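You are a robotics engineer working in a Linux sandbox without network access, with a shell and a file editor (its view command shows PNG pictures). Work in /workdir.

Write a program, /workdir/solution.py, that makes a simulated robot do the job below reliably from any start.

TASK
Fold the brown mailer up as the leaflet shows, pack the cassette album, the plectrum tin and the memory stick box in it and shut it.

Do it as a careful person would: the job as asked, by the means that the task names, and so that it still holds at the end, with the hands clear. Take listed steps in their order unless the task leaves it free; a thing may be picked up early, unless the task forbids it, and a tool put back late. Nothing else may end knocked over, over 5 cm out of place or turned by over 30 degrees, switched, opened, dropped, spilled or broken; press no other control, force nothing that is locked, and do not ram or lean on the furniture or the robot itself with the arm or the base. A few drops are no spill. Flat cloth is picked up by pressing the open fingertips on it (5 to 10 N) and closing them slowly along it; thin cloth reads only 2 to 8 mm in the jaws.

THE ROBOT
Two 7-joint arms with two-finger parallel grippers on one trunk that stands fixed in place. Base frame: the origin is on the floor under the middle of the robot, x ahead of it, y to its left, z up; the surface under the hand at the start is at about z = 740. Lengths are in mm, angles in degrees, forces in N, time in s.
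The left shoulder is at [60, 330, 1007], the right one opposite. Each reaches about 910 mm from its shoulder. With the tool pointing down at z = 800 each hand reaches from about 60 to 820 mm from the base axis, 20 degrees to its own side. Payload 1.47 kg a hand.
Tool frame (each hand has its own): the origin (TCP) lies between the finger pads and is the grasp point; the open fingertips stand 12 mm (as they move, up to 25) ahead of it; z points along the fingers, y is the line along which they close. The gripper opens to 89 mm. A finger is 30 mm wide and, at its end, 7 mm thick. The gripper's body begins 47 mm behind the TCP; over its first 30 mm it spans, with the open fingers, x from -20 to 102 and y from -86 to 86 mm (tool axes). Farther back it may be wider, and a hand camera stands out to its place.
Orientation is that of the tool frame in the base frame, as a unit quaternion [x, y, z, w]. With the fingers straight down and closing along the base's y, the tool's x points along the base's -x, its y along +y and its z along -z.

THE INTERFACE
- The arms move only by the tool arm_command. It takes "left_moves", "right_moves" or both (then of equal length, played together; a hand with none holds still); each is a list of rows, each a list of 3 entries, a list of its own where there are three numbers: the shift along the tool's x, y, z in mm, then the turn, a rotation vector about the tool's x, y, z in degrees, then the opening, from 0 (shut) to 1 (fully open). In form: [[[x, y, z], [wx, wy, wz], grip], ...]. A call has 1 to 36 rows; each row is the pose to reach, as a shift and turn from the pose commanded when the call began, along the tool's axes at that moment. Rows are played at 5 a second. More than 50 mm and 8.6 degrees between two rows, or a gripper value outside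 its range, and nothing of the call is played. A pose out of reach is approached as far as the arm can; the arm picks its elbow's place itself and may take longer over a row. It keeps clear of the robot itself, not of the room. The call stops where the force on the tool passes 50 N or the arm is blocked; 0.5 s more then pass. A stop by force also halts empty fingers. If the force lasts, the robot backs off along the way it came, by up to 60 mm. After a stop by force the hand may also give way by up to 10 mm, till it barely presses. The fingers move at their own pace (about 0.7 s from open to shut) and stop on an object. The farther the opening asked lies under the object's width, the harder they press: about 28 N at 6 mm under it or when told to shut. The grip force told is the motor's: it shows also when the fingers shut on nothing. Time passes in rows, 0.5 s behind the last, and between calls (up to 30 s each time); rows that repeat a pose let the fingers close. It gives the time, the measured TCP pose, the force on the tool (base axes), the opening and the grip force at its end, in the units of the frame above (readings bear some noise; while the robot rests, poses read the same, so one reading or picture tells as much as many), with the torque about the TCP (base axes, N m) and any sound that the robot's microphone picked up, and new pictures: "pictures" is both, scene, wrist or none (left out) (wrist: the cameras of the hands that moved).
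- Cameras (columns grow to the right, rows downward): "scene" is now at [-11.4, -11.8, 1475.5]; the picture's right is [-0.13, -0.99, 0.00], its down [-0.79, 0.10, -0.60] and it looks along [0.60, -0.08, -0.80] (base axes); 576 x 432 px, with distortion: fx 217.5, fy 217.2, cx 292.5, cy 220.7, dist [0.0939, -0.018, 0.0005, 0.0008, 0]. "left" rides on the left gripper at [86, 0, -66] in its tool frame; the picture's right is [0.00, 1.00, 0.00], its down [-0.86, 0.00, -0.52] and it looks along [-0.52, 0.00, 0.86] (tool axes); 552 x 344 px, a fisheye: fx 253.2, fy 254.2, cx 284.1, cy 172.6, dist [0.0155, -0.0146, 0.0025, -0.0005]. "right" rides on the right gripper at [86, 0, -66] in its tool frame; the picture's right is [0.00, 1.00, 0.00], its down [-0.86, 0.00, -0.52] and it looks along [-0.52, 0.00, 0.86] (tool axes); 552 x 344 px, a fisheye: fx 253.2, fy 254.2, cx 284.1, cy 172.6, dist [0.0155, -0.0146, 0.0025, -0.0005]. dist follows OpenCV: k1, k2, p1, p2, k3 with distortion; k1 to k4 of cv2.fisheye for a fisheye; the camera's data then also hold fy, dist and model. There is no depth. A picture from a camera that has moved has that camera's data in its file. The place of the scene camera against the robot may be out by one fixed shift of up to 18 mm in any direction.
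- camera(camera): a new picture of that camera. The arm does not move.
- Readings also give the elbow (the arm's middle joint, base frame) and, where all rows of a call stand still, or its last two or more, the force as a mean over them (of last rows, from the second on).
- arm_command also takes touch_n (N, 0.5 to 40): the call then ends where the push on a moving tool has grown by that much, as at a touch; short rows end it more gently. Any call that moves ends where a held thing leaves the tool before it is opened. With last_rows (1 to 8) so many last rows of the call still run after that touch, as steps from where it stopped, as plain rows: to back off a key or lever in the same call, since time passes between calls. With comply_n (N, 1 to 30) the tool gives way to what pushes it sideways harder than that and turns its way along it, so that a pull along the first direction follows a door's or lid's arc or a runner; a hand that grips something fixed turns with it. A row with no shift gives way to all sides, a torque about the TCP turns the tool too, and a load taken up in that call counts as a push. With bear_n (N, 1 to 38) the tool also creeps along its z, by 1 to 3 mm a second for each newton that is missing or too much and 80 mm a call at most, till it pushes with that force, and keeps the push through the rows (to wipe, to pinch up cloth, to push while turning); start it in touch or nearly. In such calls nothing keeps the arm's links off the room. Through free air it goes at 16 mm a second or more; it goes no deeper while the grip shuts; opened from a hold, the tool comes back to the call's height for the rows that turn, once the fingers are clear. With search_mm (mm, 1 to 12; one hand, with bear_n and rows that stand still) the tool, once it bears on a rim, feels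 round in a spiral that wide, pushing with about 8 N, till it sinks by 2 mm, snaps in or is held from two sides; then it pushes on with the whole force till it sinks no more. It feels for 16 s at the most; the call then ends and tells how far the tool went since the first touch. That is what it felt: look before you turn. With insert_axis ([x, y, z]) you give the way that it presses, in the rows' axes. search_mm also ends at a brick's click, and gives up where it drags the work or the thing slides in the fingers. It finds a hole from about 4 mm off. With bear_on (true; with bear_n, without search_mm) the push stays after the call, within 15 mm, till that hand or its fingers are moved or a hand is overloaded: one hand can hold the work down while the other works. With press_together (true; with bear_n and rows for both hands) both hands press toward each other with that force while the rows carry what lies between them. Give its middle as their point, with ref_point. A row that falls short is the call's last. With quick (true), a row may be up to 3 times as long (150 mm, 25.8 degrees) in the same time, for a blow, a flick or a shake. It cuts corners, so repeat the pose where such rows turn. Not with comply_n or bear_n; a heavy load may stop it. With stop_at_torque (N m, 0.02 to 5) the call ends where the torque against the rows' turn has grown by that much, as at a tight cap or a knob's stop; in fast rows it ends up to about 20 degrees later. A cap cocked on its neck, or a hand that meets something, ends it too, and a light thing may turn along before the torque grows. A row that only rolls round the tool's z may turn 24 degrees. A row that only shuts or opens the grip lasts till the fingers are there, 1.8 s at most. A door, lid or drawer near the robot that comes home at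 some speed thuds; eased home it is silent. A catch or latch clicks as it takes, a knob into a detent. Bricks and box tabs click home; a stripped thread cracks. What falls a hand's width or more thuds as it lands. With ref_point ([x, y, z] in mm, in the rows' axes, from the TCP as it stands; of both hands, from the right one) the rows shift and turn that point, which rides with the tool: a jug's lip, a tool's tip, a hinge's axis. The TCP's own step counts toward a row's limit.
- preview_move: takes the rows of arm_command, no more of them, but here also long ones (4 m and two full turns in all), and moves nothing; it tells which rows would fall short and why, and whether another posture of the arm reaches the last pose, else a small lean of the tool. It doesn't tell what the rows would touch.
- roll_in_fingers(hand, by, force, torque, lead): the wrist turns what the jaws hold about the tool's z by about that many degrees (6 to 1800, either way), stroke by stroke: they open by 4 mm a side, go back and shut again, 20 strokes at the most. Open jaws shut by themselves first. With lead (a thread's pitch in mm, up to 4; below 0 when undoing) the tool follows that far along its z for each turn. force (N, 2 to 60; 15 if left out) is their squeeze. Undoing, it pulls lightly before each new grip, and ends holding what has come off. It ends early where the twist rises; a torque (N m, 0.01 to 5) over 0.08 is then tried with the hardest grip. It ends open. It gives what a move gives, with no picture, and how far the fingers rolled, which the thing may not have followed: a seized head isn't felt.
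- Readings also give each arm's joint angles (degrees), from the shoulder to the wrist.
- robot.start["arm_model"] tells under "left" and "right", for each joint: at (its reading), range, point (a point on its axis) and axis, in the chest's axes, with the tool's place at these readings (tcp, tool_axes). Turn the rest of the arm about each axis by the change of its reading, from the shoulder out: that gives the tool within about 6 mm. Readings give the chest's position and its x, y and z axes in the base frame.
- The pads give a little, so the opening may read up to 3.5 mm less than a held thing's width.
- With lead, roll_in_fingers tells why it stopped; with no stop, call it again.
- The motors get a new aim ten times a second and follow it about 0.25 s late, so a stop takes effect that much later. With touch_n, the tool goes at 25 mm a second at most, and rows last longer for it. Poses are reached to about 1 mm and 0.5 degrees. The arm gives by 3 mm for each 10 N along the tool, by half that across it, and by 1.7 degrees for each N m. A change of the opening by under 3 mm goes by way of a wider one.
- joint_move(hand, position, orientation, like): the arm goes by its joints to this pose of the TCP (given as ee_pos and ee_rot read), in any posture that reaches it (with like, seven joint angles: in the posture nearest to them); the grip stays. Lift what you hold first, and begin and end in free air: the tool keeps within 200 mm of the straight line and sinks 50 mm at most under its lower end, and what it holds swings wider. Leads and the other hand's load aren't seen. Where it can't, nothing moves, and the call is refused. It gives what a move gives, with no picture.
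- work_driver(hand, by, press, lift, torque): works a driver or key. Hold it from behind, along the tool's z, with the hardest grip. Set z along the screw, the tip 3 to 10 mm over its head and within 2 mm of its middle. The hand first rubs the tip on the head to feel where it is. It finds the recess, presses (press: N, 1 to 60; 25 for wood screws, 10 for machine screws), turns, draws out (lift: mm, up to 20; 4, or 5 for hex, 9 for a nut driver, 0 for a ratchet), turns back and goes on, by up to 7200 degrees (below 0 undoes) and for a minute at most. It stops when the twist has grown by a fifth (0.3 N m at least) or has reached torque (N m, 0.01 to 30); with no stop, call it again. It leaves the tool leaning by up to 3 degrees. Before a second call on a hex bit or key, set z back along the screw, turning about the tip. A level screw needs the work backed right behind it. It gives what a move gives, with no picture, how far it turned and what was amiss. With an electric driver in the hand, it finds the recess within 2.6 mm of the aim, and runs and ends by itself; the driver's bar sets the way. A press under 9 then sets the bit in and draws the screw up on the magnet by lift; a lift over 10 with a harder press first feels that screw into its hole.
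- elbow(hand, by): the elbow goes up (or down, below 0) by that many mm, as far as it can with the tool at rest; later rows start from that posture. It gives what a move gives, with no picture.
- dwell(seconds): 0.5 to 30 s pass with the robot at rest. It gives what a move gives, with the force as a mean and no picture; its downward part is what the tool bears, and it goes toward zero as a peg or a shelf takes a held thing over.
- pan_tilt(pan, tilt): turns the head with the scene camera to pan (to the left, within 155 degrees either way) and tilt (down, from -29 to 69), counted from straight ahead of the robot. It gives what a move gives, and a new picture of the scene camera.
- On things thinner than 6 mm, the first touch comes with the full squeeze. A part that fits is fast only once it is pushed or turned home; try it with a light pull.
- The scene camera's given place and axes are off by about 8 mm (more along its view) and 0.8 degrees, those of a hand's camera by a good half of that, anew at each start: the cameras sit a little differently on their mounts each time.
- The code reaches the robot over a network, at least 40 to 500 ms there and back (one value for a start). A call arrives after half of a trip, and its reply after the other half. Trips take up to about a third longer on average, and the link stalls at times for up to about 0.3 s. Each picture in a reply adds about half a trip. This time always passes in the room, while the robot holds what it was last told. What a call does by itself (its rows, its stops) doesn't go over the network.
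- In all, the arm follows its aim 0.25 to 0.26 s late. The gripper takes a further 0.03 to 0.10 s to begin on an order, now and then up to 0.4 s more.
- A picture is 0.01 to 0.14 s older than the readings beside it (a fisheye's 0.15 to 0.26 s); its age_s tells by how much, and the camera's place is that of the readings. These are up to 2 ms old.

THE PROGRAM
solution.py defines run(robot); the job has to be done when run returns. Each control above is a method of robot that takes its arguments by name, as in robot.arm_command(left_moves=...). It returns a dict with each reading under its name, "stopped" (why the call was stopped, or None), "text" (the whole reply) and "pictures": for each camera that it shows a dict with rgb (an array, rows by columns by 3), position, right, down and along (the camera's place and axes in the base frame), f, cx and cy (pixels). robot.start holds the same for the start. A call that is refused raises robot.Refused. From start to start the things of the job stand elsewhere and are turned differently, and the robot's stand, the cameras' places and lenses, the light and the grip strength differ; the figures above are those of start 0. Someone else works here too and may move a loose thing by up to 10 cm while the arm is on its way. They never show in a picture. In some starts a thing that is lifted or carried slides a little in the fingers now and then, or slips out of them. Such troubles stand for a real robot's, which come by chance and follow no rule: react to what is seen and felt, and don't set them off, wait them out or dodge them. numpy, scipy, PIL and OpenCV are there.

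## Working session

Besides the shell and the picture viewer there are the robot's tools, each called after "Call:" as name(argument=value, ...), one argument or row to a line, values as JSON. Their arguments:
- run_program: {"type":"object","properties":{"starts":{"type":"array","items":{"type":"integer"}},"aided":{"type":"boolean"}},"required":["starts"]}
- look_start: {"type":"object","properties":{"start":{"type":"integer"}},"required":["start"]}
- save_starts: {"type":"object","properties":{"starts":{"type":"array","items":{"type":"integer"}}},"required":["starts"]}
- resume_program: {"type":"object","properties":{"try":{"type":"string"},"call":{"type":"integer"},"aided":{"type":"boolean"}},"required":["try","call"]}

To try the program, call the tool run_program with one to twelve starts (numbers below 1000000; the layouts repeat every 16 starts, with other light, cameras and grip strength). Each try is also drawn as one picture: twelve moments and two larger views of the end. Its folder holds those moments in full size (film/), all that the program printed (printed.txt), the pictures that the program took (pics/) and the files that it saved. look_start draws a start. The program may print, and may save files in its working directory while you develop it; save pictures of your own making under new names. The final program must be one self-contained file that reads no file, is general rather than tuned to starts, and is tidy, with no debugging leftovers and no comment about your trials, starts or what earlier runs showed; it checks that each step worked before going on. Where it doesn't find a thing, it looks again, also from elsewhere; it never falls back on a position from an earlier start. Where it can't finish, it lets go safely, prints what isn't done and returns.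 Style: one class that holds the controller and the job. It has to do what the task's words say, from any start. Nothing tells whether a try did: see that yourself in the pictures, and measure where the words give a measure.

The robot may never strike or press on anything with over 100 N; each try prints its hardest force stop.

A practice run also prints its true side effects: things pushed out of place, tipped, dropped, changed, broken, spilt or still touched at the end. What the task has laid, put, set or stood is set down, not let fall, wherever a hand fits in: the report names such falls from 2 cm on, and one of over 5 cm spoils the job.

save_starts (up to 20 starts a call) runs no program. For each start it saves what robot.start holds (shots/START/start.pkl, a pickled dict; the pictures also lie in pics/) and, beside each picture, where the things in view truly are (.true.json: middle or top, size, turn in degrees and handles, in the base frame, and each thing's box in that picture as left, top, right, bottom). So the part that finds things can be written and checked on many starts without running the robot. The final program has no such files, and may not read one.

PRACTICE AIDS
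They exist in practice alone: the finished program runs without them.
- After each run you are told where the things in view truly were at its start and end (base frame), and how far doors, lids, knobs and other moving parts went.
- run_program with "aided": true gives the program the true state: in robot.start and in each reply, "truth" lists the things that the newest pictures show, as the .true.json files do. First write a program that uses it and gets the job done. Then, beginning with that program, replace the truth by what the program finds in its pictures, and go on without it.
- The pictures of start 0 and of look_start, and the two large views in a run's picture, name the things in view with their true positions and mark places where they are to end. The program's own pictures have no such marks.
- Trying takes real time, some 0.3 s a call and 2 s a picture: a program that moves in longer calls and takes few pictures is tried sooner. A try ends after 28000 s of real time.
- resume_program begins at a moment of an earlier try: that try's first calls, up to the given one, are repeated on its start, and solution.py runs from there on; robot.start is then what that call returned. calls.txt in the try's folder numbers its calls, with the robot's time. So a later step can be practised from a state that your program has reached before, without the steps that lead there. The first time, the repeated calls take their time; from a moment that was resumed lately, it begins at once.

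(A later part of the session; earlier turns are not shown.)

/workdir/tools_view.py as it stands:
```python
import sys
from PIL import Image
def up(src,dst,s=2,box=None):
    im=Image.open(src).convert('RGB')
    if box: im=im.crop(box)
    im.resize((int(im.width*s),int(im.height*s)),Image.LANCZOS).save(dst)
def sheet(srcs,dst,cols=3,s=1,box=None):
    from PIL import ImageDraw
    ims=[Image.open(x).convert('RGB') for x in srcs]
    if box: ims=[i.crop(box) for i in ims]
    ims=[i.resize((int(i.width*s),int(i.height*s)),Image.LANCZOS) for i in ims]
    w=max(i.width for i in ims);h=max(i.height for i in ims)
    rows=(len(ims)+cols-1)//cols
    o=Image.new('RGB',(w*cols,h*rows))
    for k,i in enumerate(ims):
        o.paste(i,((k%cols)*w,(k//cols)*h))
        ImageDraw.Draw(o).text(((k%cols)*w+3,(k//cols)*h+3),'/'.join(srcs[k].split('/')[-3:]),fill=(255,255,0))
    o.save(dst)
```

Call:
run_program(
  starts=[0],
  aided=true,
)

```text
start 0: the program ran to its end; ended at 14 s after 15 calls; force stops 0; side effects: none; picture: runs/002_start0/film.png
truly, at the start (base frame, mm): brown mailer middle [457.0, -91.0, 741.0], turned -57.0 degrees; cassette album middle [605.0, 224.0, 774.0], turned 14.0 degrees; brown mailer inside top [460.0, -89.0, 743.0], turned -57.0 degrees; plectrum tin middle [697.0, -332.0, 748.0], turned 170.0 degrees; memory stick box middle [416.0, -341.0, 748.0], turned 29.0 degrees; brown mailer front wall middle [378.0, -142.0, 741.0], turned to -0.0 degrees (shut 90.0, open 0.0); brown mailer left back ear middle [475.0, 52.0, 741.0], turned to 0.0 degrees (shut 90.0, open 0.0); brown mailer right front ear middle [438.0, -234.0, 741.0], turned to -0.0 degrees (shut 90.0, open 0.0); brown mailer left wall top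 middle [366.0, 49.0, 741.0], turned to 0.0 degrees (shut 90.0, open 0.0); brown mailer left lid wing middle [556.0, 98.0, 741.0], turned to 0.0 degrees (shut 90.0, open 0.0); brown mailer left outer wall middle [389.0, 15.0, 741.0], turned to -0.0 degrees (shut 90.0, open 0.0); brown mailer left inner wall middle [345.0, 83.0, 741.0], turned to 0.0 degrees (shut 90.0, open 0.0); brown mailer left front ear middle [319.0, -48.0, 741.0], turned to -0.0 degrees (shut 90.0, open 0.0); green-dot piano key middle [419.0, -441.0, 748.0], turned -88.0 degrees; brown mailer back wall middle [536.0, -40.0, 741.0], turned to -0.0 degrees (shut 90.0, open 0.0); brown mailer lid middle [613.0, 10.0, 741.0], turned to -0.0 degrees (shut 90.0, open 0.0)
truly, at the end (base frame, mm): brown mailer middle [457.0, -91.0, 741.0], turned -57.0 degrees; cassette album middle [605.0, 224.0, 774.0], turned 14.0 degrees; brown mailer inside top [460.0, -89.0, 743.0], turned -57.0 degrees; plectrum tin middle [697.0, -332.0, 748.0], turned 170.0 degrees; memory stick box middle [416.0, -341.0, 748.0], turned 29.0 degrees; leaflet middle [926.0, -73.0, 873.0], turned -99.0 degrees; brown mailer tuck flap middle [688.0, 57.0, 741.0], turned to -0.0 degrees (shut 90.0, open 0.0); brown mailer right lid wing middle [670.0, -79.0, 741.0], turned to 0.0 degrees (shut 90.0, open 0.0); brown mailer lid middle [613.0, 10.0, 741.0], turned to -0.0 degrees (shut 90.0, open 0.0); brown mailer right back ear middle [594.0, -134.0, 741.0], turned to 0.0 degrees (shut 90.0, open 0.0); brown mailer back wall middle [536.0, -40.0, 741.0], turned to -0.0 degrees (shut 90.0, open 0.0); brown mailer left lid wing middle [556.0, 98.0, 741.0], turned to 0.0 degrees (shut 90.0, open 0.0); brown mailer front wall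 middle [378.0, -142.0, 741.0], turned to -0.0 degrees (shut 90.0, open 0.0); brown mailer right front ear middle [438.0, -234.0, 741.0], turned to -0.0 degrees (shut 90.0, open 0.0); brown mailer right outer wall middle [525.0, -197.0, 741.0], turned to -0.0 degrees (shut 90.0, open 0.0); brown mailer left back ear middle [475.0, 52.0, 741.0], turned to 0.0 degrees (shut 90.0, open 0.0)
truly, parts that move: brown mailer front wall turns from 90 (shut) to 0 (open) degrees: -0 at the start, -0 to -0 on the way, -0 at the end; brown mailer left back ear turns from 90 (shut) to 0 (open) degrees: 0 at the start, 0 to 0 on the way, 0 at the end; brown mailer right front ear turns from 90 (shut) to 0 (open) degrees: -0 at the start, -0 to -0 on the way, -0 at the end; brown mailer left wall top turns from 90 (shut) to 0 (open) degrees: 0 at the start, 0 to 0 on the way, 0 at the end; brown mailer left lid wing turns from 90 (shut) to 0 (open) degrees: 0 at the start, 0 to 0 on the way, 0 at the end; brown mailer left outer wall turns from 90 (shut) to 0 (open) degrees: -0 at the start, -0 to -0 on the way, -0 at the end; brown mailer left inner wall turns from 90 (shut) to 0 (open) degrees: 0 at the start, 0 to 0 on the way, 0 at the end; brown mailer left front ear turns from 90 (shut) to 0 (open) degrees: -0 at the start, -0 to -0 on the way, -0 at the end
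, -0.6, -1.1]
right_wrist_torque: [-0.02, -0.02, 0.02]
right_opening: 89.0
right_grasp_force: 0.0
right_joint angles: [57.3, -53.7, -27.0, 145.9, -21.6, 85.0, -137.4]
right_elbow: [-30.6, -515.4, 1214.3]
chest position: [-0.1, -0.1, 1006.9]
chest axes: [[1.0, -0.0001, 0.0], [0.0001, 1.0, -0.0001], [0.0, 0.0001, 1.0]]
head pan, tilt: [-7.4, 52.9]
t: 8.6
left_ee_pos: [779.7, 59.1, 860.7]
left_ee_rot: [0.001, 0.94, 0.0, 0.342]
left_force: [0.5, -0.1, -0.1]
left_wrist_torque: [0.02, -0.04, -0.03]
left_opening: 88.7
left_grasp_force: 0.1
left_joint angles: [19.4, 46.9, 2.6, 80.1, -46.2, 20.8, -120.6]
left_elbow: [294.8, 242.2, 1168.2]
right_ee_pos: [298.8, -253.0, 1012.9]
right_ee_rot: [0.0, 1.0, 0.0, 0.0]
right_force: [-0.4, 0.2, 0.4]
right_wrist_torque: [0.0, 0.01, 0.01]
right_opening: 89.0
right_grasp_force: 0.0
right_joint angles: [57.4, -53.7, -27.0, 145.9, -21.6, 85.0, -137.4]
right_elbow: [-31.8, -519.4, 1216.5]
chest position: [-0.1, -0.1, 1006.9]
chest axes: [[1.0, 0.0, 0.0], [0.0, 1.0, 0.0], [0.0, 0.0, 1.0]]
head pan, tilt: [-7.4, 52.9]
t: 10.2
left_ee_pos: [780.4, 140.1, 860.4]
left_ee_rot: [0.001, 0.94, 0.0, 0.342]
left_force: [1.4, 0.6, -0.4]
left_wrist_torque: [0.0, 0.05, 0.02]
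left_opening: 88.7
left_grasp_force: 0.0
left_joint angles: [11.6, 42.2, 2.7, 89.0, -47.4, 13.8, -124.2]
left_elbow: [291.2, 278.5, 1187.1]
right_ee_pos: [298.7, -252.8, 1012.9]
right_ee_rot: [-0.001, 1.0, 0.0, 0.0]
right_force: [0.5, 0.6, 0.6]
right_wrist_torque: [-0.01, 0.0, 0.01]
right_opening: 89.0
right_grasp_force: 0.0
right_joint angles: [57.4, -53.7, -27.0, 145.9, -21.6, 85.0, -137.5]
right_elbow: [-31.8, -519.4, 1216.5]
chest position: [-0.1, 0.0, 1006.9]
chest axes: [[1.0, 0.0001, 0.0], [-0.0001, 1.0, -0.0001], [0.0, 0.0001, 1.0]]
head pan, tilt: [-7.4, 52.9]
t: 11.9
left_ee_pos: [780.5, -21.0, 860.4]
left_ee_rot: [-0.003, 0.94, 0.003, 0.341]
left_force: [0.2, 0.3, 0.1]
left_wrist_torque: [0.0, 0.0, 0.0]
left_opening: 88.7
left_grasp_force: 0.2
left_joint angles: [29.4, 54.9, -1.6, 65.9, -37.9, 28.6, -122.0]
left_elbow: [296.0, 199.7, 1131.9]
right_ee_pos: [298.6, -253.3, 1012.9]
right_ee_rot: [0.001, 1.0, 0.0, 0.0]
right_force: [0.6, -0.1, 0.2]
right_wrist_torque: [0.02, 0.01, 0.0]
right_opening: 89.0
right_grasp_force: 0.0
right_joint angles: [57.3, -53.7, -27.0, 145.9, -21.6, 85.0, -137.4]
right_elbow: [-32.9, -518.9, 1217.6]
chest position: [-0.1, -0.2, 1006.9]
chest axes: [[1.0, -0.0001, 0.0], [0.0001, 1.0, 0.0], [0.0, 0.0, 1.0]]
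head pan, tilt: [-7.4, 52.9]
```

```bash
cd /workdir; ls runs/002_start0 runs/002_start0/*/; cat runs/002_start0/calls.txt | cut -c1-200; python3 -c "
from tools_view import *
import glob
sheet(sorted(glob.glob('runs/002_start0/pics/*.png')),'v/a.png',3,1)
"
```

```text
runs/002_start0:
calls.txt
film
film.png
pics
printed.txt
solution.py

runs/002_start0/film/:
00_0s.png
01_0s.png
02_6s.png
03_6s.png
04_6s.png
05_12s.png
06_12s.png
07_14s.png
08_14s.png
09_14s.png
10_14s.png
11_14s.png

runs/002_start0/pics/:
000_left.json
000_left.png
000_right.json
000_right.png
000_scene.json
000_scene.png
002_left.json
002_left.png
004_left.json
004_left.png
006_left.json
006_left.png
009_left.json
009_left.png
011_left.json
011_left.png
013_left.json
013_left.png
016_left.json
016_left.png
017_scene.json
017_scene.png
1 1.6 s joint_move
2 1.8 s camera
3 3.3 s joint_move
4 3.5 s camera
5 4.7 s joint_move
6 4.9 s camera
7 6.3 s joint_move
8 6.6 s camera
9 8.6 s joint_move
10 8.9 s camera
11 10.2 s joint_move
12 10.4 s camera
13 11.9 s joint_move
14 12.2 s camera
15 13.6 s pan_tilt
```

View /workdir/v/a.png

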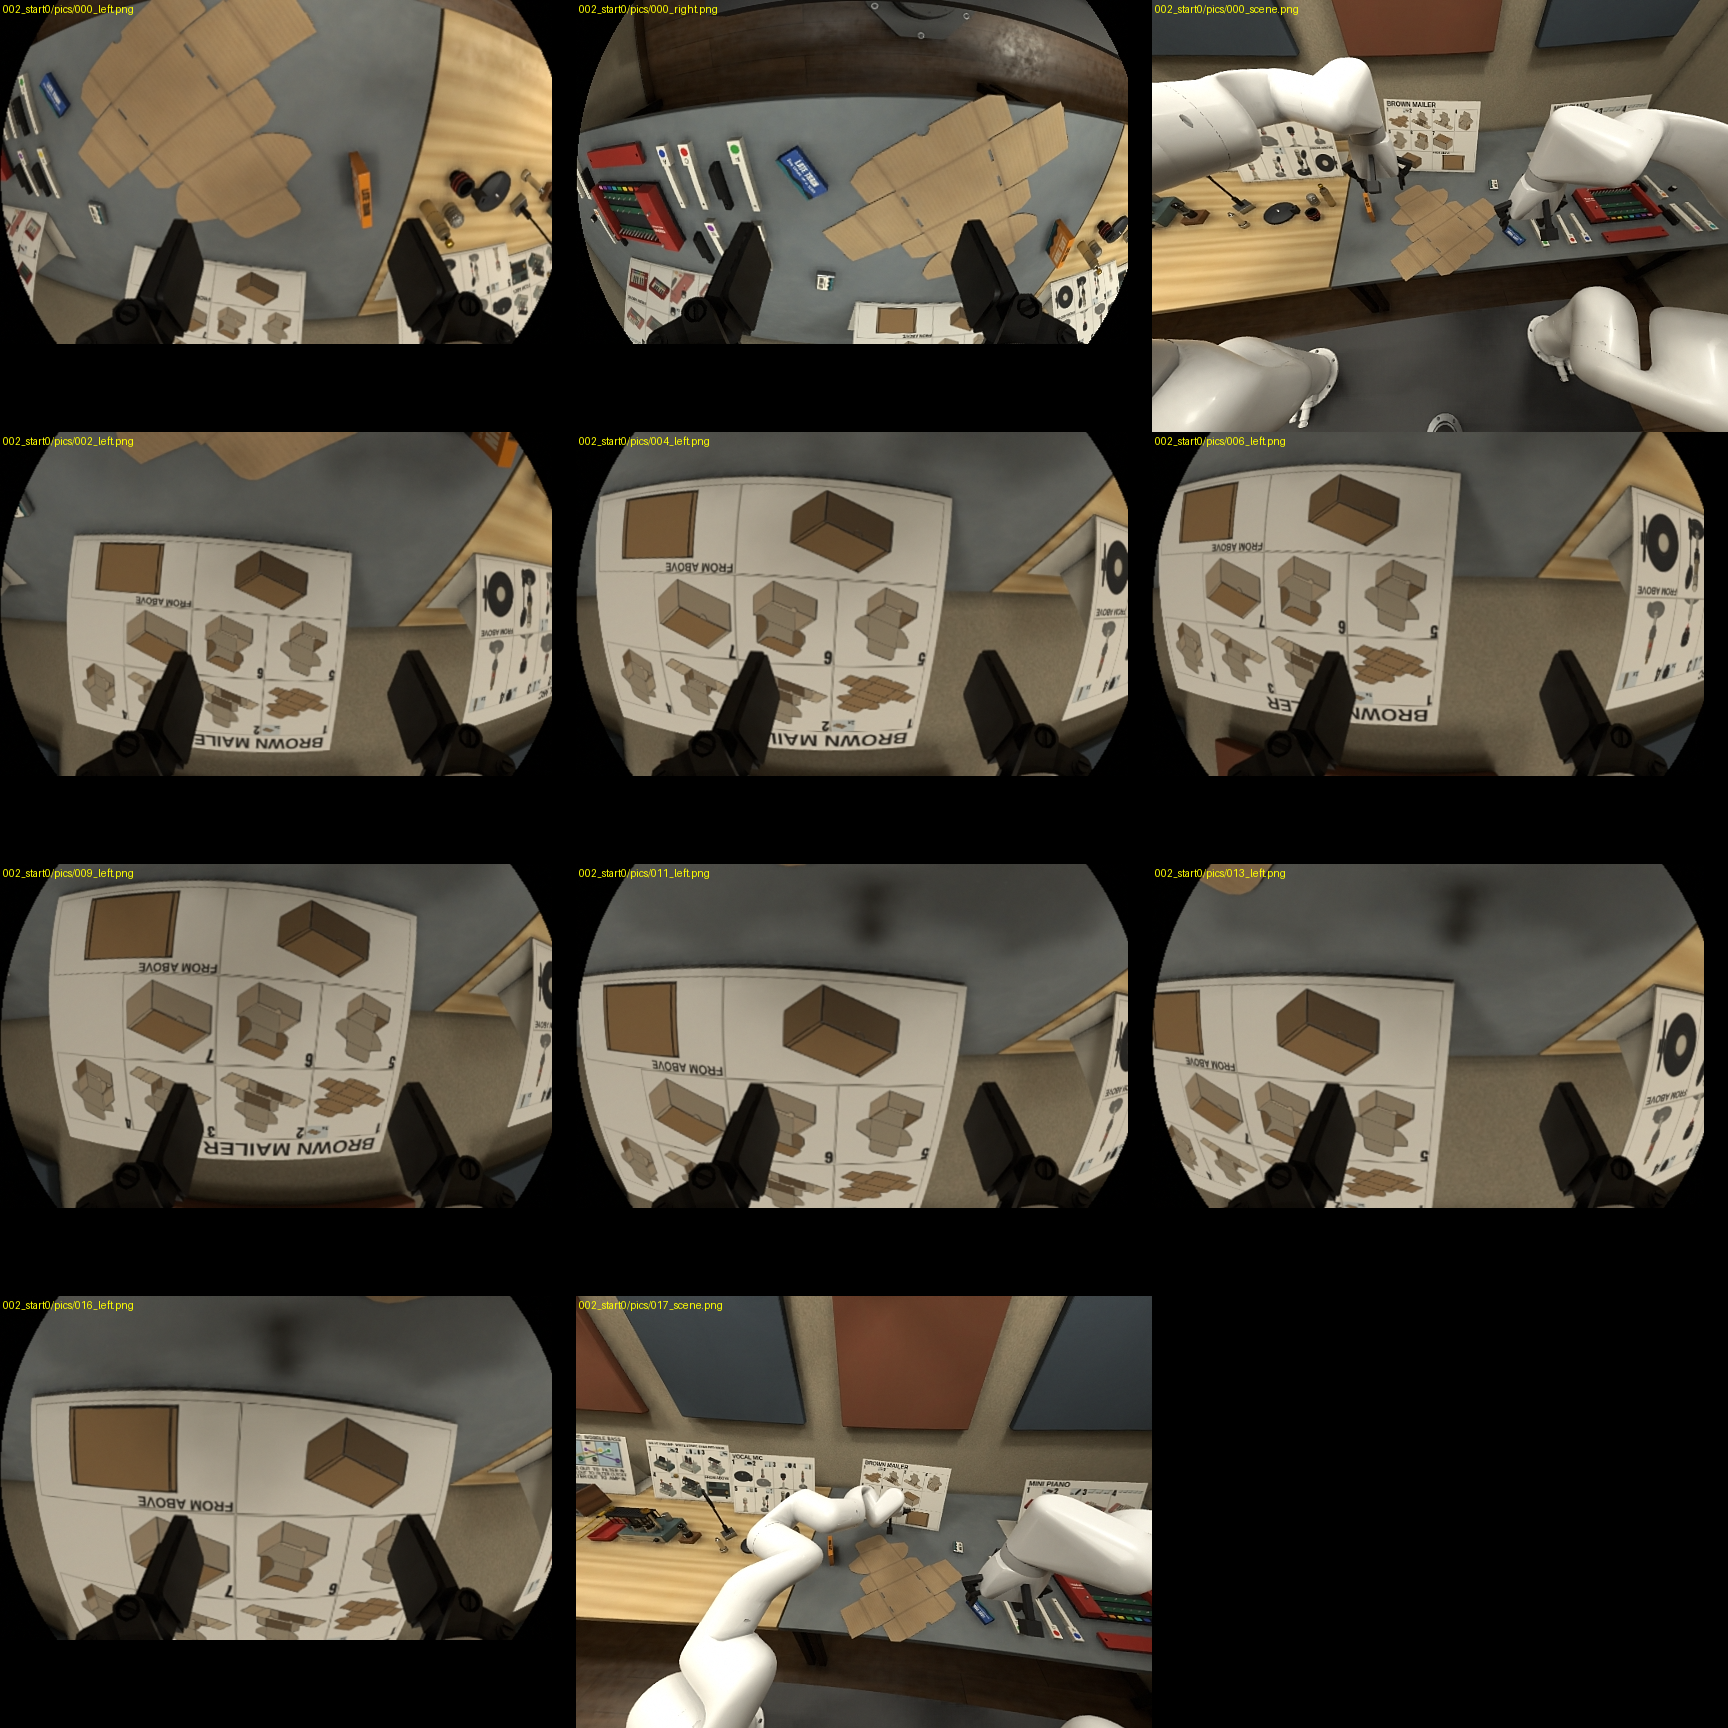

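```bash
cd /workdir; cat > solution.py <<'E'
import numpy as np
from scipy.spatial.transform import Rotation as R
def run(robot):
    def q(tilt,roll):
        return R.from_euler('y',-tilt,degrees=True)*R.from_quat([0,1,0,0])*R.from_euler('z',roll,degrees=True)
    def look(h,cam,r):
        p=np.array(cam)-r.apply([86,0,-66])
        try:
            robot.joint_move(hand=h,position=list(p),orientation=list(r.as_quat()))
            robot.dwell(seconds=0.5)
            robot.camera(camera=h)
        except robot.Refused as e: print(cam,str(e)[:100])
    for y in (50,-20,-90,-160):
        look('left',[775,y,1000],q(38,0))
    for y in (-100,-30,30):
        look('left',[755,y,925],q(38,0))
    look('left',[500,-40,1080],q(-31,0))
    for c in ([400,20,940],[570,20,940],[680,60,940],[400,-110,940]):
        look('left',c,q(-31,0))
E
```

```text
(no output)
```

Call:
run_program(
  starts=[0],
)

```text
start 0: the program ran to its end; ended at 9 s after 16 calls; force stops 0; side effects: none; picture: runs/003_start0/film.png
truly, at the start (base frame, mm): brown mailer middle [457.0, -91.0, 741.0], turned -57.0 degrees; cassette album middle [605.0, 224.0, 774.0], turned 14.0 degrees; brown mailer inside top [460.0, -89.0, 743.0], turned -57.0 degrees; plectrum tin middle [697.0, -332.0, 748.0], turned 170.0 degrees; memory stick box middle [416.0, -341.0, 748.0], turned 29.0 degrees; brown mailer front wall middle [378.0, -142.0, 741.0], turned to -0.0 degrees (shut 90.0, open 0.0); brown mailer left back ear middle [475.0, 52.0, 741.0], turned to 0.0 degrees (shut 90.0, open 0.0); brown mailer right front ear middle [438.0, -234.0, 741.0], turned to -0.0 degrees (shut 90.0, open 0.0); brown mailer left wall top middle [366.0, 49.0, 741.0], turned to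 0.0 degrees (shut 90.0, open 0.0); brown mailer left lid wing middle [556.0, 98.0, 741.0], turned to 0.0 degrees (shut 90.0, open 0.0); brown mailer left outer wall middle [389.0, 15.0, 741.0], turned to -0.0 degrees (shut 90.0, open 0.0); brown mailer left inner wall middle [345.0, 83.0, 741.0], turned to 0.0 degrees (shut 90.0, open 0.0); brown mailer left front ear middle [319.0, -48.0, 741.0], turned to -0.0 degrees (shut 90.0, open 0.0); green-dot piano key middle [419.0, -441.0, 748.0], turned -88.0 degrees; brown mailer back wall middle [536.0, -40.0, 741.0], turned to -0.0 degrees (shut 90.0, open 0.0); brown mailer lid middle [613.0, 10.0, 741.0], turned to -0.0 degrees (shut 90.0, open 0.0)
truly, at the end (base frame, mm): brown mailer middle [457.0, -91.0, 741.0], turned -57.0 degrees; cassette album middle [605.0, 224.0, 774.0], turned 14.0 degrees; brown mailer inside top [460.0, -89.0, 743.0], turned -57.0 degrees; plectrum tin middle [697.0, -332.0, 748.0], turned 170.0 degrees; memory stick box middle [416.0, -341.0, 748.0], turned 29.0 degrees; brown mailer front wall middle [378.0, -142.0, 741.0], turned to -0.0 degrees (shut 90.0, open 0.0); brown mailer back wall middle [536.0, -40.0, 741.0], turned to -0.0 degrees (shut 90.0, open 0.0); brown mailer right outer wall middle [525.0, -197.0, 741.0], turned to -0.0 degrees (shut 90.0, open 0.0); brown mailer right front ear middle [438.0, -234.0, 741.0], turned to -0.0 degrees (shut 90.0, open 0.0); brown mailer left outer wall middle [389.0, 15.0, 741.0], turned to -0.0 degrees (shut 90.0, open 0.0); brown mailer left front ear middle [319.0, -48.0, 741.0], turned to -0.0 degrees (shut 90.0, open 0.0); brown mailer right back ear middle [594.0, -134.0, 741.0], turned to 0.0 degrees (shut 90.0, open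 0.0); brown mailer right wall top middle [547.0, -232.0, 741.0], turned to 0.0 degrees (shut 90.0, open 0.0); brown mailer left back ear middle [475.0, 52.0, 741.0], turned to 0.0 degrees (shut 90.0, open 0.0); brown mailer left wall top middle [366.0, 49.0, 741.0], turned to 0.0 degrees (shut 90.0, open 0.0); brown mailer right inner wall middle [568.0, -265.0, 741.0], turned to 0.0 degrees (shut 90.0, open 0.0)
truly, parts that move: brown mailer front wall turns from 90 (shut) to 0 (open) degrees: -0 at the start, -0 to -0 on the way, -0 at the end; brown mailer left back ear turns from 90 (shut) to 0 (open) degrees: 0 at the start, 0 to 0 on the way, 0 at the end; brown mailer right front ear turns from 90 (shut) to 0 (open) degrees: -0 at the start, -0 to -0 on the way, -0 at the end; brown mailer left wall top turns from 90 (shut) to 0 (open) degrees: 0 at the start, 0 to 0 on the way, 0 at the end; brown mailer left lid wing turns from 90 (shut) to 0 (open) degrees: 0 at the start, 0 to 0 on the way, 0 at the end; brown mailer left outer wall turns from 90 (shut) to 0 (open) degrees: -0 at the start, -0 to -0 on the way, -0 at the end; brown mailer left inner wall turns from 90 (shut) to 0 (open) degrees: 0 at the start, 0 to 0 on the way, 0 at the end; brown mailer left front ear turns from 90 (shut) to 0 (open) degrees: -0 at the start, -0 to -0 on the way, -0 at the end
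[775, 50, 1000] it found no way there; nothing moved
[775, -20, 1000] it found no way there; nothing moved
[775, -90, 1000] it found no way there; nothing moved
[775, -160, 1000] it found no way there; nothing moved
[755, -100, 925] it found no way there; nothing moved
[755, -30, 925] it found no way there; nothing moved
[755, 30, 925] it found no way there; nothing moved
[500, -40, 1080] it found no way there; nothing moved
[570, 20, 940] it found no way there; nothing moved
[680, 60, 940] it found no way there; nothing moved
```

```bash
cd /workdir; cat > solution.py <<'E'
import numpy as np
from scipy.spatial.transform import Rotation as R
def run(robot):
    def q(tilt,roll,yaw=0):
        return R.from_euler('z',yaw,degrees=True)*R.from_euler('y',-tilt,degrees=True)*R.from_quat([0,1,0,0])*R.from_euler('z',roll,degrees=True)
    def look(h,cam,r):
        p=np.array(cam)-r.apply([86,0,-66])
        try:
            robot.joint_move(hand=h,position=list(p),orientation=list(r.as_quat()))
            robot.dwell(seconds=0.5)
            robot.camera(camera=h)
        except robot.Refused as e: print(cam,str(e)[:100])
    for y in (70,0,-50):
        look('left',[770,y,960],q(55,0,-15))
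    look('left',[400,300,1050],q(0,0))
    for y in (-200,-130):
        look('right',[750,y,960],q(55,0,5))
    look('right',[745,-130,900],q(55,0,5))
    look('right',[450,-91,1030],q(-31,180,0))
    for c in ([400,-150,920],[500,-210,920],[580,-100,920],[400,20,920],[640,20,920]):
        look('right',c,q(31,180,20))
E
```

```text
(no output)
```

Call:
run_program(
  starts=[0],
)

```text
start 0: the program ran to its end; ended at 45 s after 37 calls; force stops 0; side effects: none; picture: runs/004_start0/film.png
truly, at the start (base frame, mm): brown mailer middle [457.0, -91.0, 741.0], turned -57.0 degrees; cassette album middle [605.0, 224.0, 774.0], turned 14.0 degrees; brown mailer inside top [460.0, -89.0, 743.0], turned -57.0 degrees; plectrum tin middle [697.0, -332.0, 748.0], turned 170.0 degrees; memory stick box middle [416.0, -341.0, 748.0], turned 29.0 degrees; brown mailer front wall middle [378.0, -142.0, 741.0], turned to -0.0 degrees (shut 90.0, open 0.0); brown mailer left back ear middle [475.0, 52.0, 741.0], turned to 0.0 degrees (shut 90.0, open 0.0); brown mailer right front ear middle [438.0, -234.0, 741.0], turned to -0.0 degrees (shut 90.0, open 0.0); brown mailer left wall top middle [366.0, 49.0, 741.0], turned to 0.0 degrees (shut 90.0, open 0.0); brown mailer left lid wing middle [556.0, 98.0, 741.0], turned to 0.0 degrees (shut 90.0, open 0.0); brown mailer left outer wall middle [389.0, 15.0, 741.0], turned to -0.0 degrees (shut 90.0, open 0.0); brown mailer left inner wall middle [345.0, 83.0, 741.0], turned to 0.0 degrees (shut 90.0, open 0.0); brown mailer left front ear middle [319.0, -48.0, 741.0], turned to -0.0 degrees (shut 90.0, open 0.0); green-dot piano key middle [419.0, -441.0, 748.0], turned -88.0 degrees;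 brown mailer back wall middle [536.0, -40.0, 741.0], turned to -0.0 degrees (shut 90.0, open 0.0); brown mailer lid middle [613.0, 10.0, 741.0], turned to -0.0 degrees (shut 90.0, open 0.0)
truly, at the end (base frame, mm): brown mailer middle [457.0, -91.0, 741.0], turned -57.0 degrees; cassette album middle [605.0, 224.0, 774.0], turned 14.0 degrees; brown mailer inside top [460.0, -89.0, 743.0], turned -57.0 degrees; plectrum tin middle [697.0, -332.0, 748.0], turned 170.0 degrees; brown mailer lid middle [613.0, 10.0, 741.0], turned to -0.0 degrees (shut 90.0, open 0.0); brown mailer back wall middle [536.0, -40.0, 741.0], turned to -0.0 degrees (shut 90.0, open 0.0); brown mailer tuck flap middle [688.0, 57.0, 741.0], turned to -0.0 degrees (shut 90.0, open 0.0); brown mailer left lid wing middle [556.0, 98.0, 741.0], turned to 0.0 degrees (shut 90.0, open 0.0); brown mailer right lid wing middle [670.0, -79.0, 741.0], turned to 0.0 degrees (shut 90.0, open 0.0); brown mailer left back ear middle [475.0, 52.0, 741.0], turned to 0.0 degrees (shut 90.0, open 0.0); brown mailer right back ear middle [594.0, -134.0, 741.0], turned to 0.0 degrees (shut 90.0, open 0.0); brown mailer left outer wall middle [389.0, 15.0, 741.0], turned to -0.0 degrees (shut 90.0, open 0.0); brown mailer right outer wall middle [525.0, -197.0, 741.0], turned to -0.0 degrees (shut 90.0, open 0.0); brown mailer left wall top middle [366.0, 49.0, 741.0], turned to 0.0 degrees (shut 90.0, open 0.0); brown mailer right wall top middle [547.0, -232.0, 741.0], turned to 0.0 degrees (shut 90.0, open 0.0); brown mailer left inner wall middle [345.0, 83.0, 741.0], turned to 0.0 degrees (shut 90.0, open 0.0)
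truly, parts that move: brown mailer front wall turns from 90 (shut) to 0 (open) degrees: -0 at the start, -0 to -0 on the way, -0 at the end; brown mailer left back ear turns from 90 (shut) to 0 (open) degrees: 0 at the start, 0 to 0 on the way, 0 at the end; brown mailer right front ear turns from 90 (shut) to 0 (open) degrees: -0 at the start, -0 to -0 on the way, -0 at the end; brown mailer left wall top turns from 90 (shut) to 0 (open) degrees: 0 at the start, 0 to 0 on the way, 0 at the end; brown mailer left lid wing turns from 90 (shut) to 0 (open) degrees: 0 at the start, 0 to 0 on the way, 0 at the end; brown mailer left outer wall turns from 90 (shut) to 0 (open) degrees: -0 at the start, -0 to -0 on the way, -0 at the end; brown mailer left inner wall turns from 90 (shut) to 0 (open) degrees: 0 at the start, 0 to 0 on the way, 0 at the end; brown mailer left front ear turns from 90 (shut) to 0 (open) degrees: -0 at the start, -0 to -0 on the way, -0 at the end
[770, -50, 960] it found no way there; nothing moved
```

```bash
cd /workdir; python3 -c "
from tools_view import *
import glob
d=sorted(glob.glob('runs/*'))[-1]
sheet(sorted(glob.glob(d+'/pics/*.png'))[3:],'v/a.png',3,1)
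from PIL import Image
Image.open('v/a.png').rotate(180).save('v/a.png')
"
```

```text
(no output)
```

View /workdir/v/a.png

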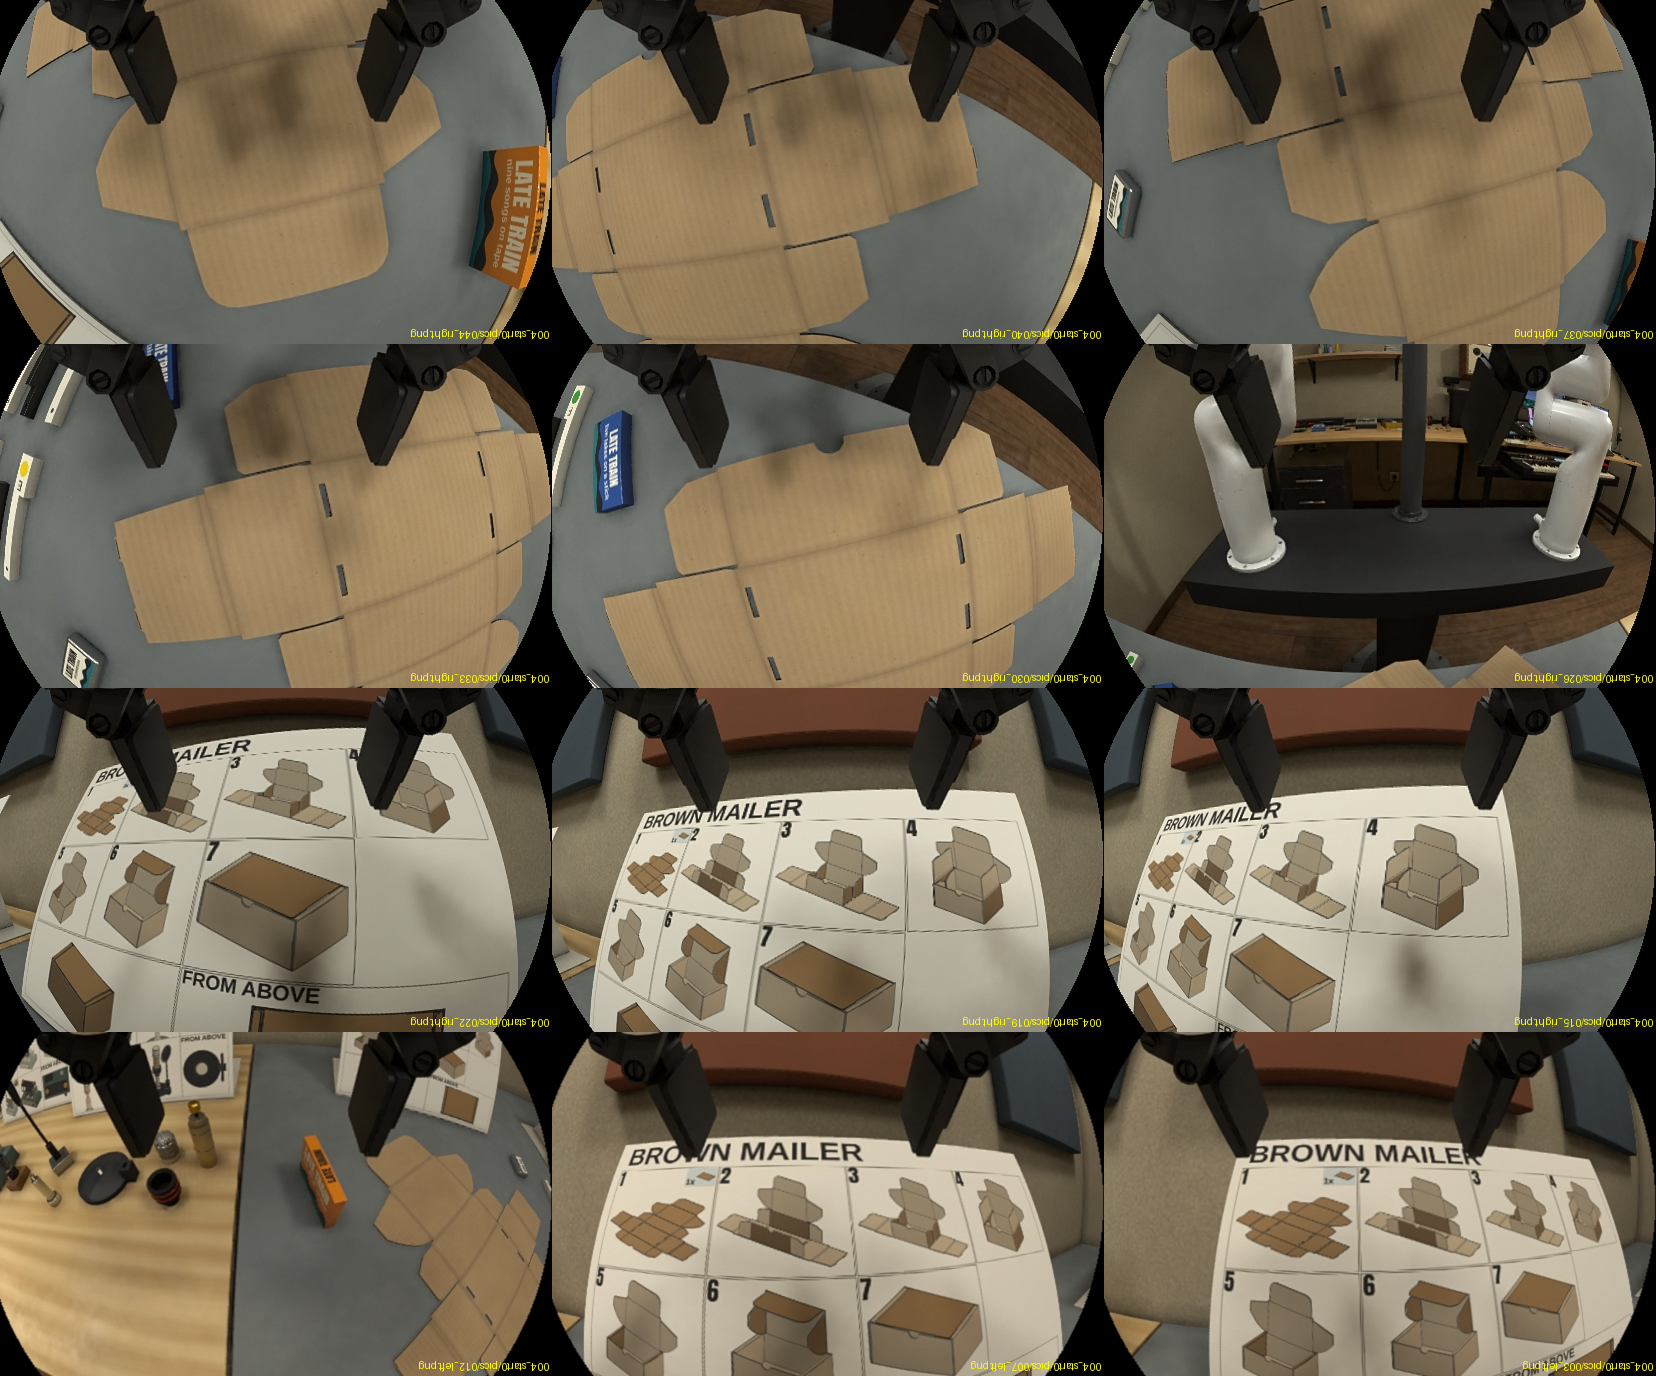

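```bash
cd /workdir; cat > cam.py <<'E'
import numpy as np, json, cv2
from PIL import Image
def load(path):
    p=json.load(open(path.replace('.png','.json'))); p['rgb']=np.array(Image.open(path).convert('RGB'))
    for k in ('position','right','down','along','dist'): p[k]=np.array(p[k],float)
    return p
def project(p,P):
    d=np.asarray(P,float)-p['position']
    x,y,z=d@p['right'],d@p['down'],d@p['along']
    k=p['dist']
    if p['model']=='fisheye':
        r=np.hypot(x,y)+1e-9; t=np.arctan2(r,z); t2=t*t
        s=t*(1+t2*(k[0]+t2*(k[1]+t2*(k[2]+t2*k[3]))))/r
        u,v=x*s,y*s
    else:
        x,y=x/z,y/z; r2=x*x+y*y; s=1+r2*(k[0]+r2*(k[1]+r2*k[4]))
        u=x*s+2*k[2]*x*y+k[3]*(r2+2*x*x); v=y*s+k[2]*(r2+2*y*y)+2*k[3]*x*y
    return np.stack([p['f']*u+p['cx'],p['fy']*v+p['cy']],-1)
def ortho(p,c,yaw,xr,yr,z,s=2):
    xs=np.arange(xr[0],xr[1],1/s); ys=np.arange(yr[1],yr[0],-1/s)
    X,Y=np.meshgrid(xs,ys); a=np.radians(yaw)
    P=np.stack([c[0]+X*np.cos(a)-Y*np.sin(a),c[1]+X*np.sin(a)+Y*np.cos(a),np.full_like(X,z)],-1)
    uv=project(p,P).astype(np.float32)
    return cv2.remap(p['rgb'],uv[...,0],uv[...,1],cv2.INTER_CUBIC)
def grid(im,xr,yr,s,step=20):
    im=im.copy(); o=im.copy()
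    for x in range(int(np.ceil(xr[0]/step))*step,xr[1],step):
        u=int((x-xr[0])*s); cv2.line(o,(u,0),(u,im.shape[0]),(0,255,255),1); cv2.putText(im,str(x),(u+2,12),0,0.35,(255,255,0))
    for y in range(int(np.ceil(yr[0]/step))*step,yr[1],step):
        v=int((yr[1]-y)*s); cv2.line(o,(0,v),(im.shape[1],v),(0,255,255),1); cv2.putText(im,str(y),(2,v-2),0,0.35,(255,255,0))
    return cv2.addWeighted(im,0.8,o,0.2,0)
E
python3 - <<'E'
from cam import *
d='runs/004_start0/pics/'
a=Image.open(d+'007_left.png').rotate(180).crop((40,120,540,344)).resize((1500,672),Image.LANCZOS)
b=Image.open(d+'015_right.png').rotate(180).crop((100,110,430,344)).resize((825,585),Image.LANCZOS)
c=Image.open(d+'022_right.png').rotate(180).crop((90,60,360,294)).resize((675,585),Image.LANCZOS)
o=Image.new('RGB',(1500,1257)); o.paste(a,(0,0)); o.paste(b,(0,672)); o.paste(c,(825,672)); o.save('v/a.png')
A=ortho(load(d+'033_right.png'),(457,-91),-57,(0,260),(-140,140),743,3); A=grid(A,(0,260),(-140,140),3)
B=ortho(load(d+'044_right.png'),(457,-91),-57,(-150,150),(50,330),743,3); B=grid(B,(-150,150),(50,330),3)
Image.fromarray(np.hstack([A,B])).save('v/b.png')
E
```

```text
(no output)
```

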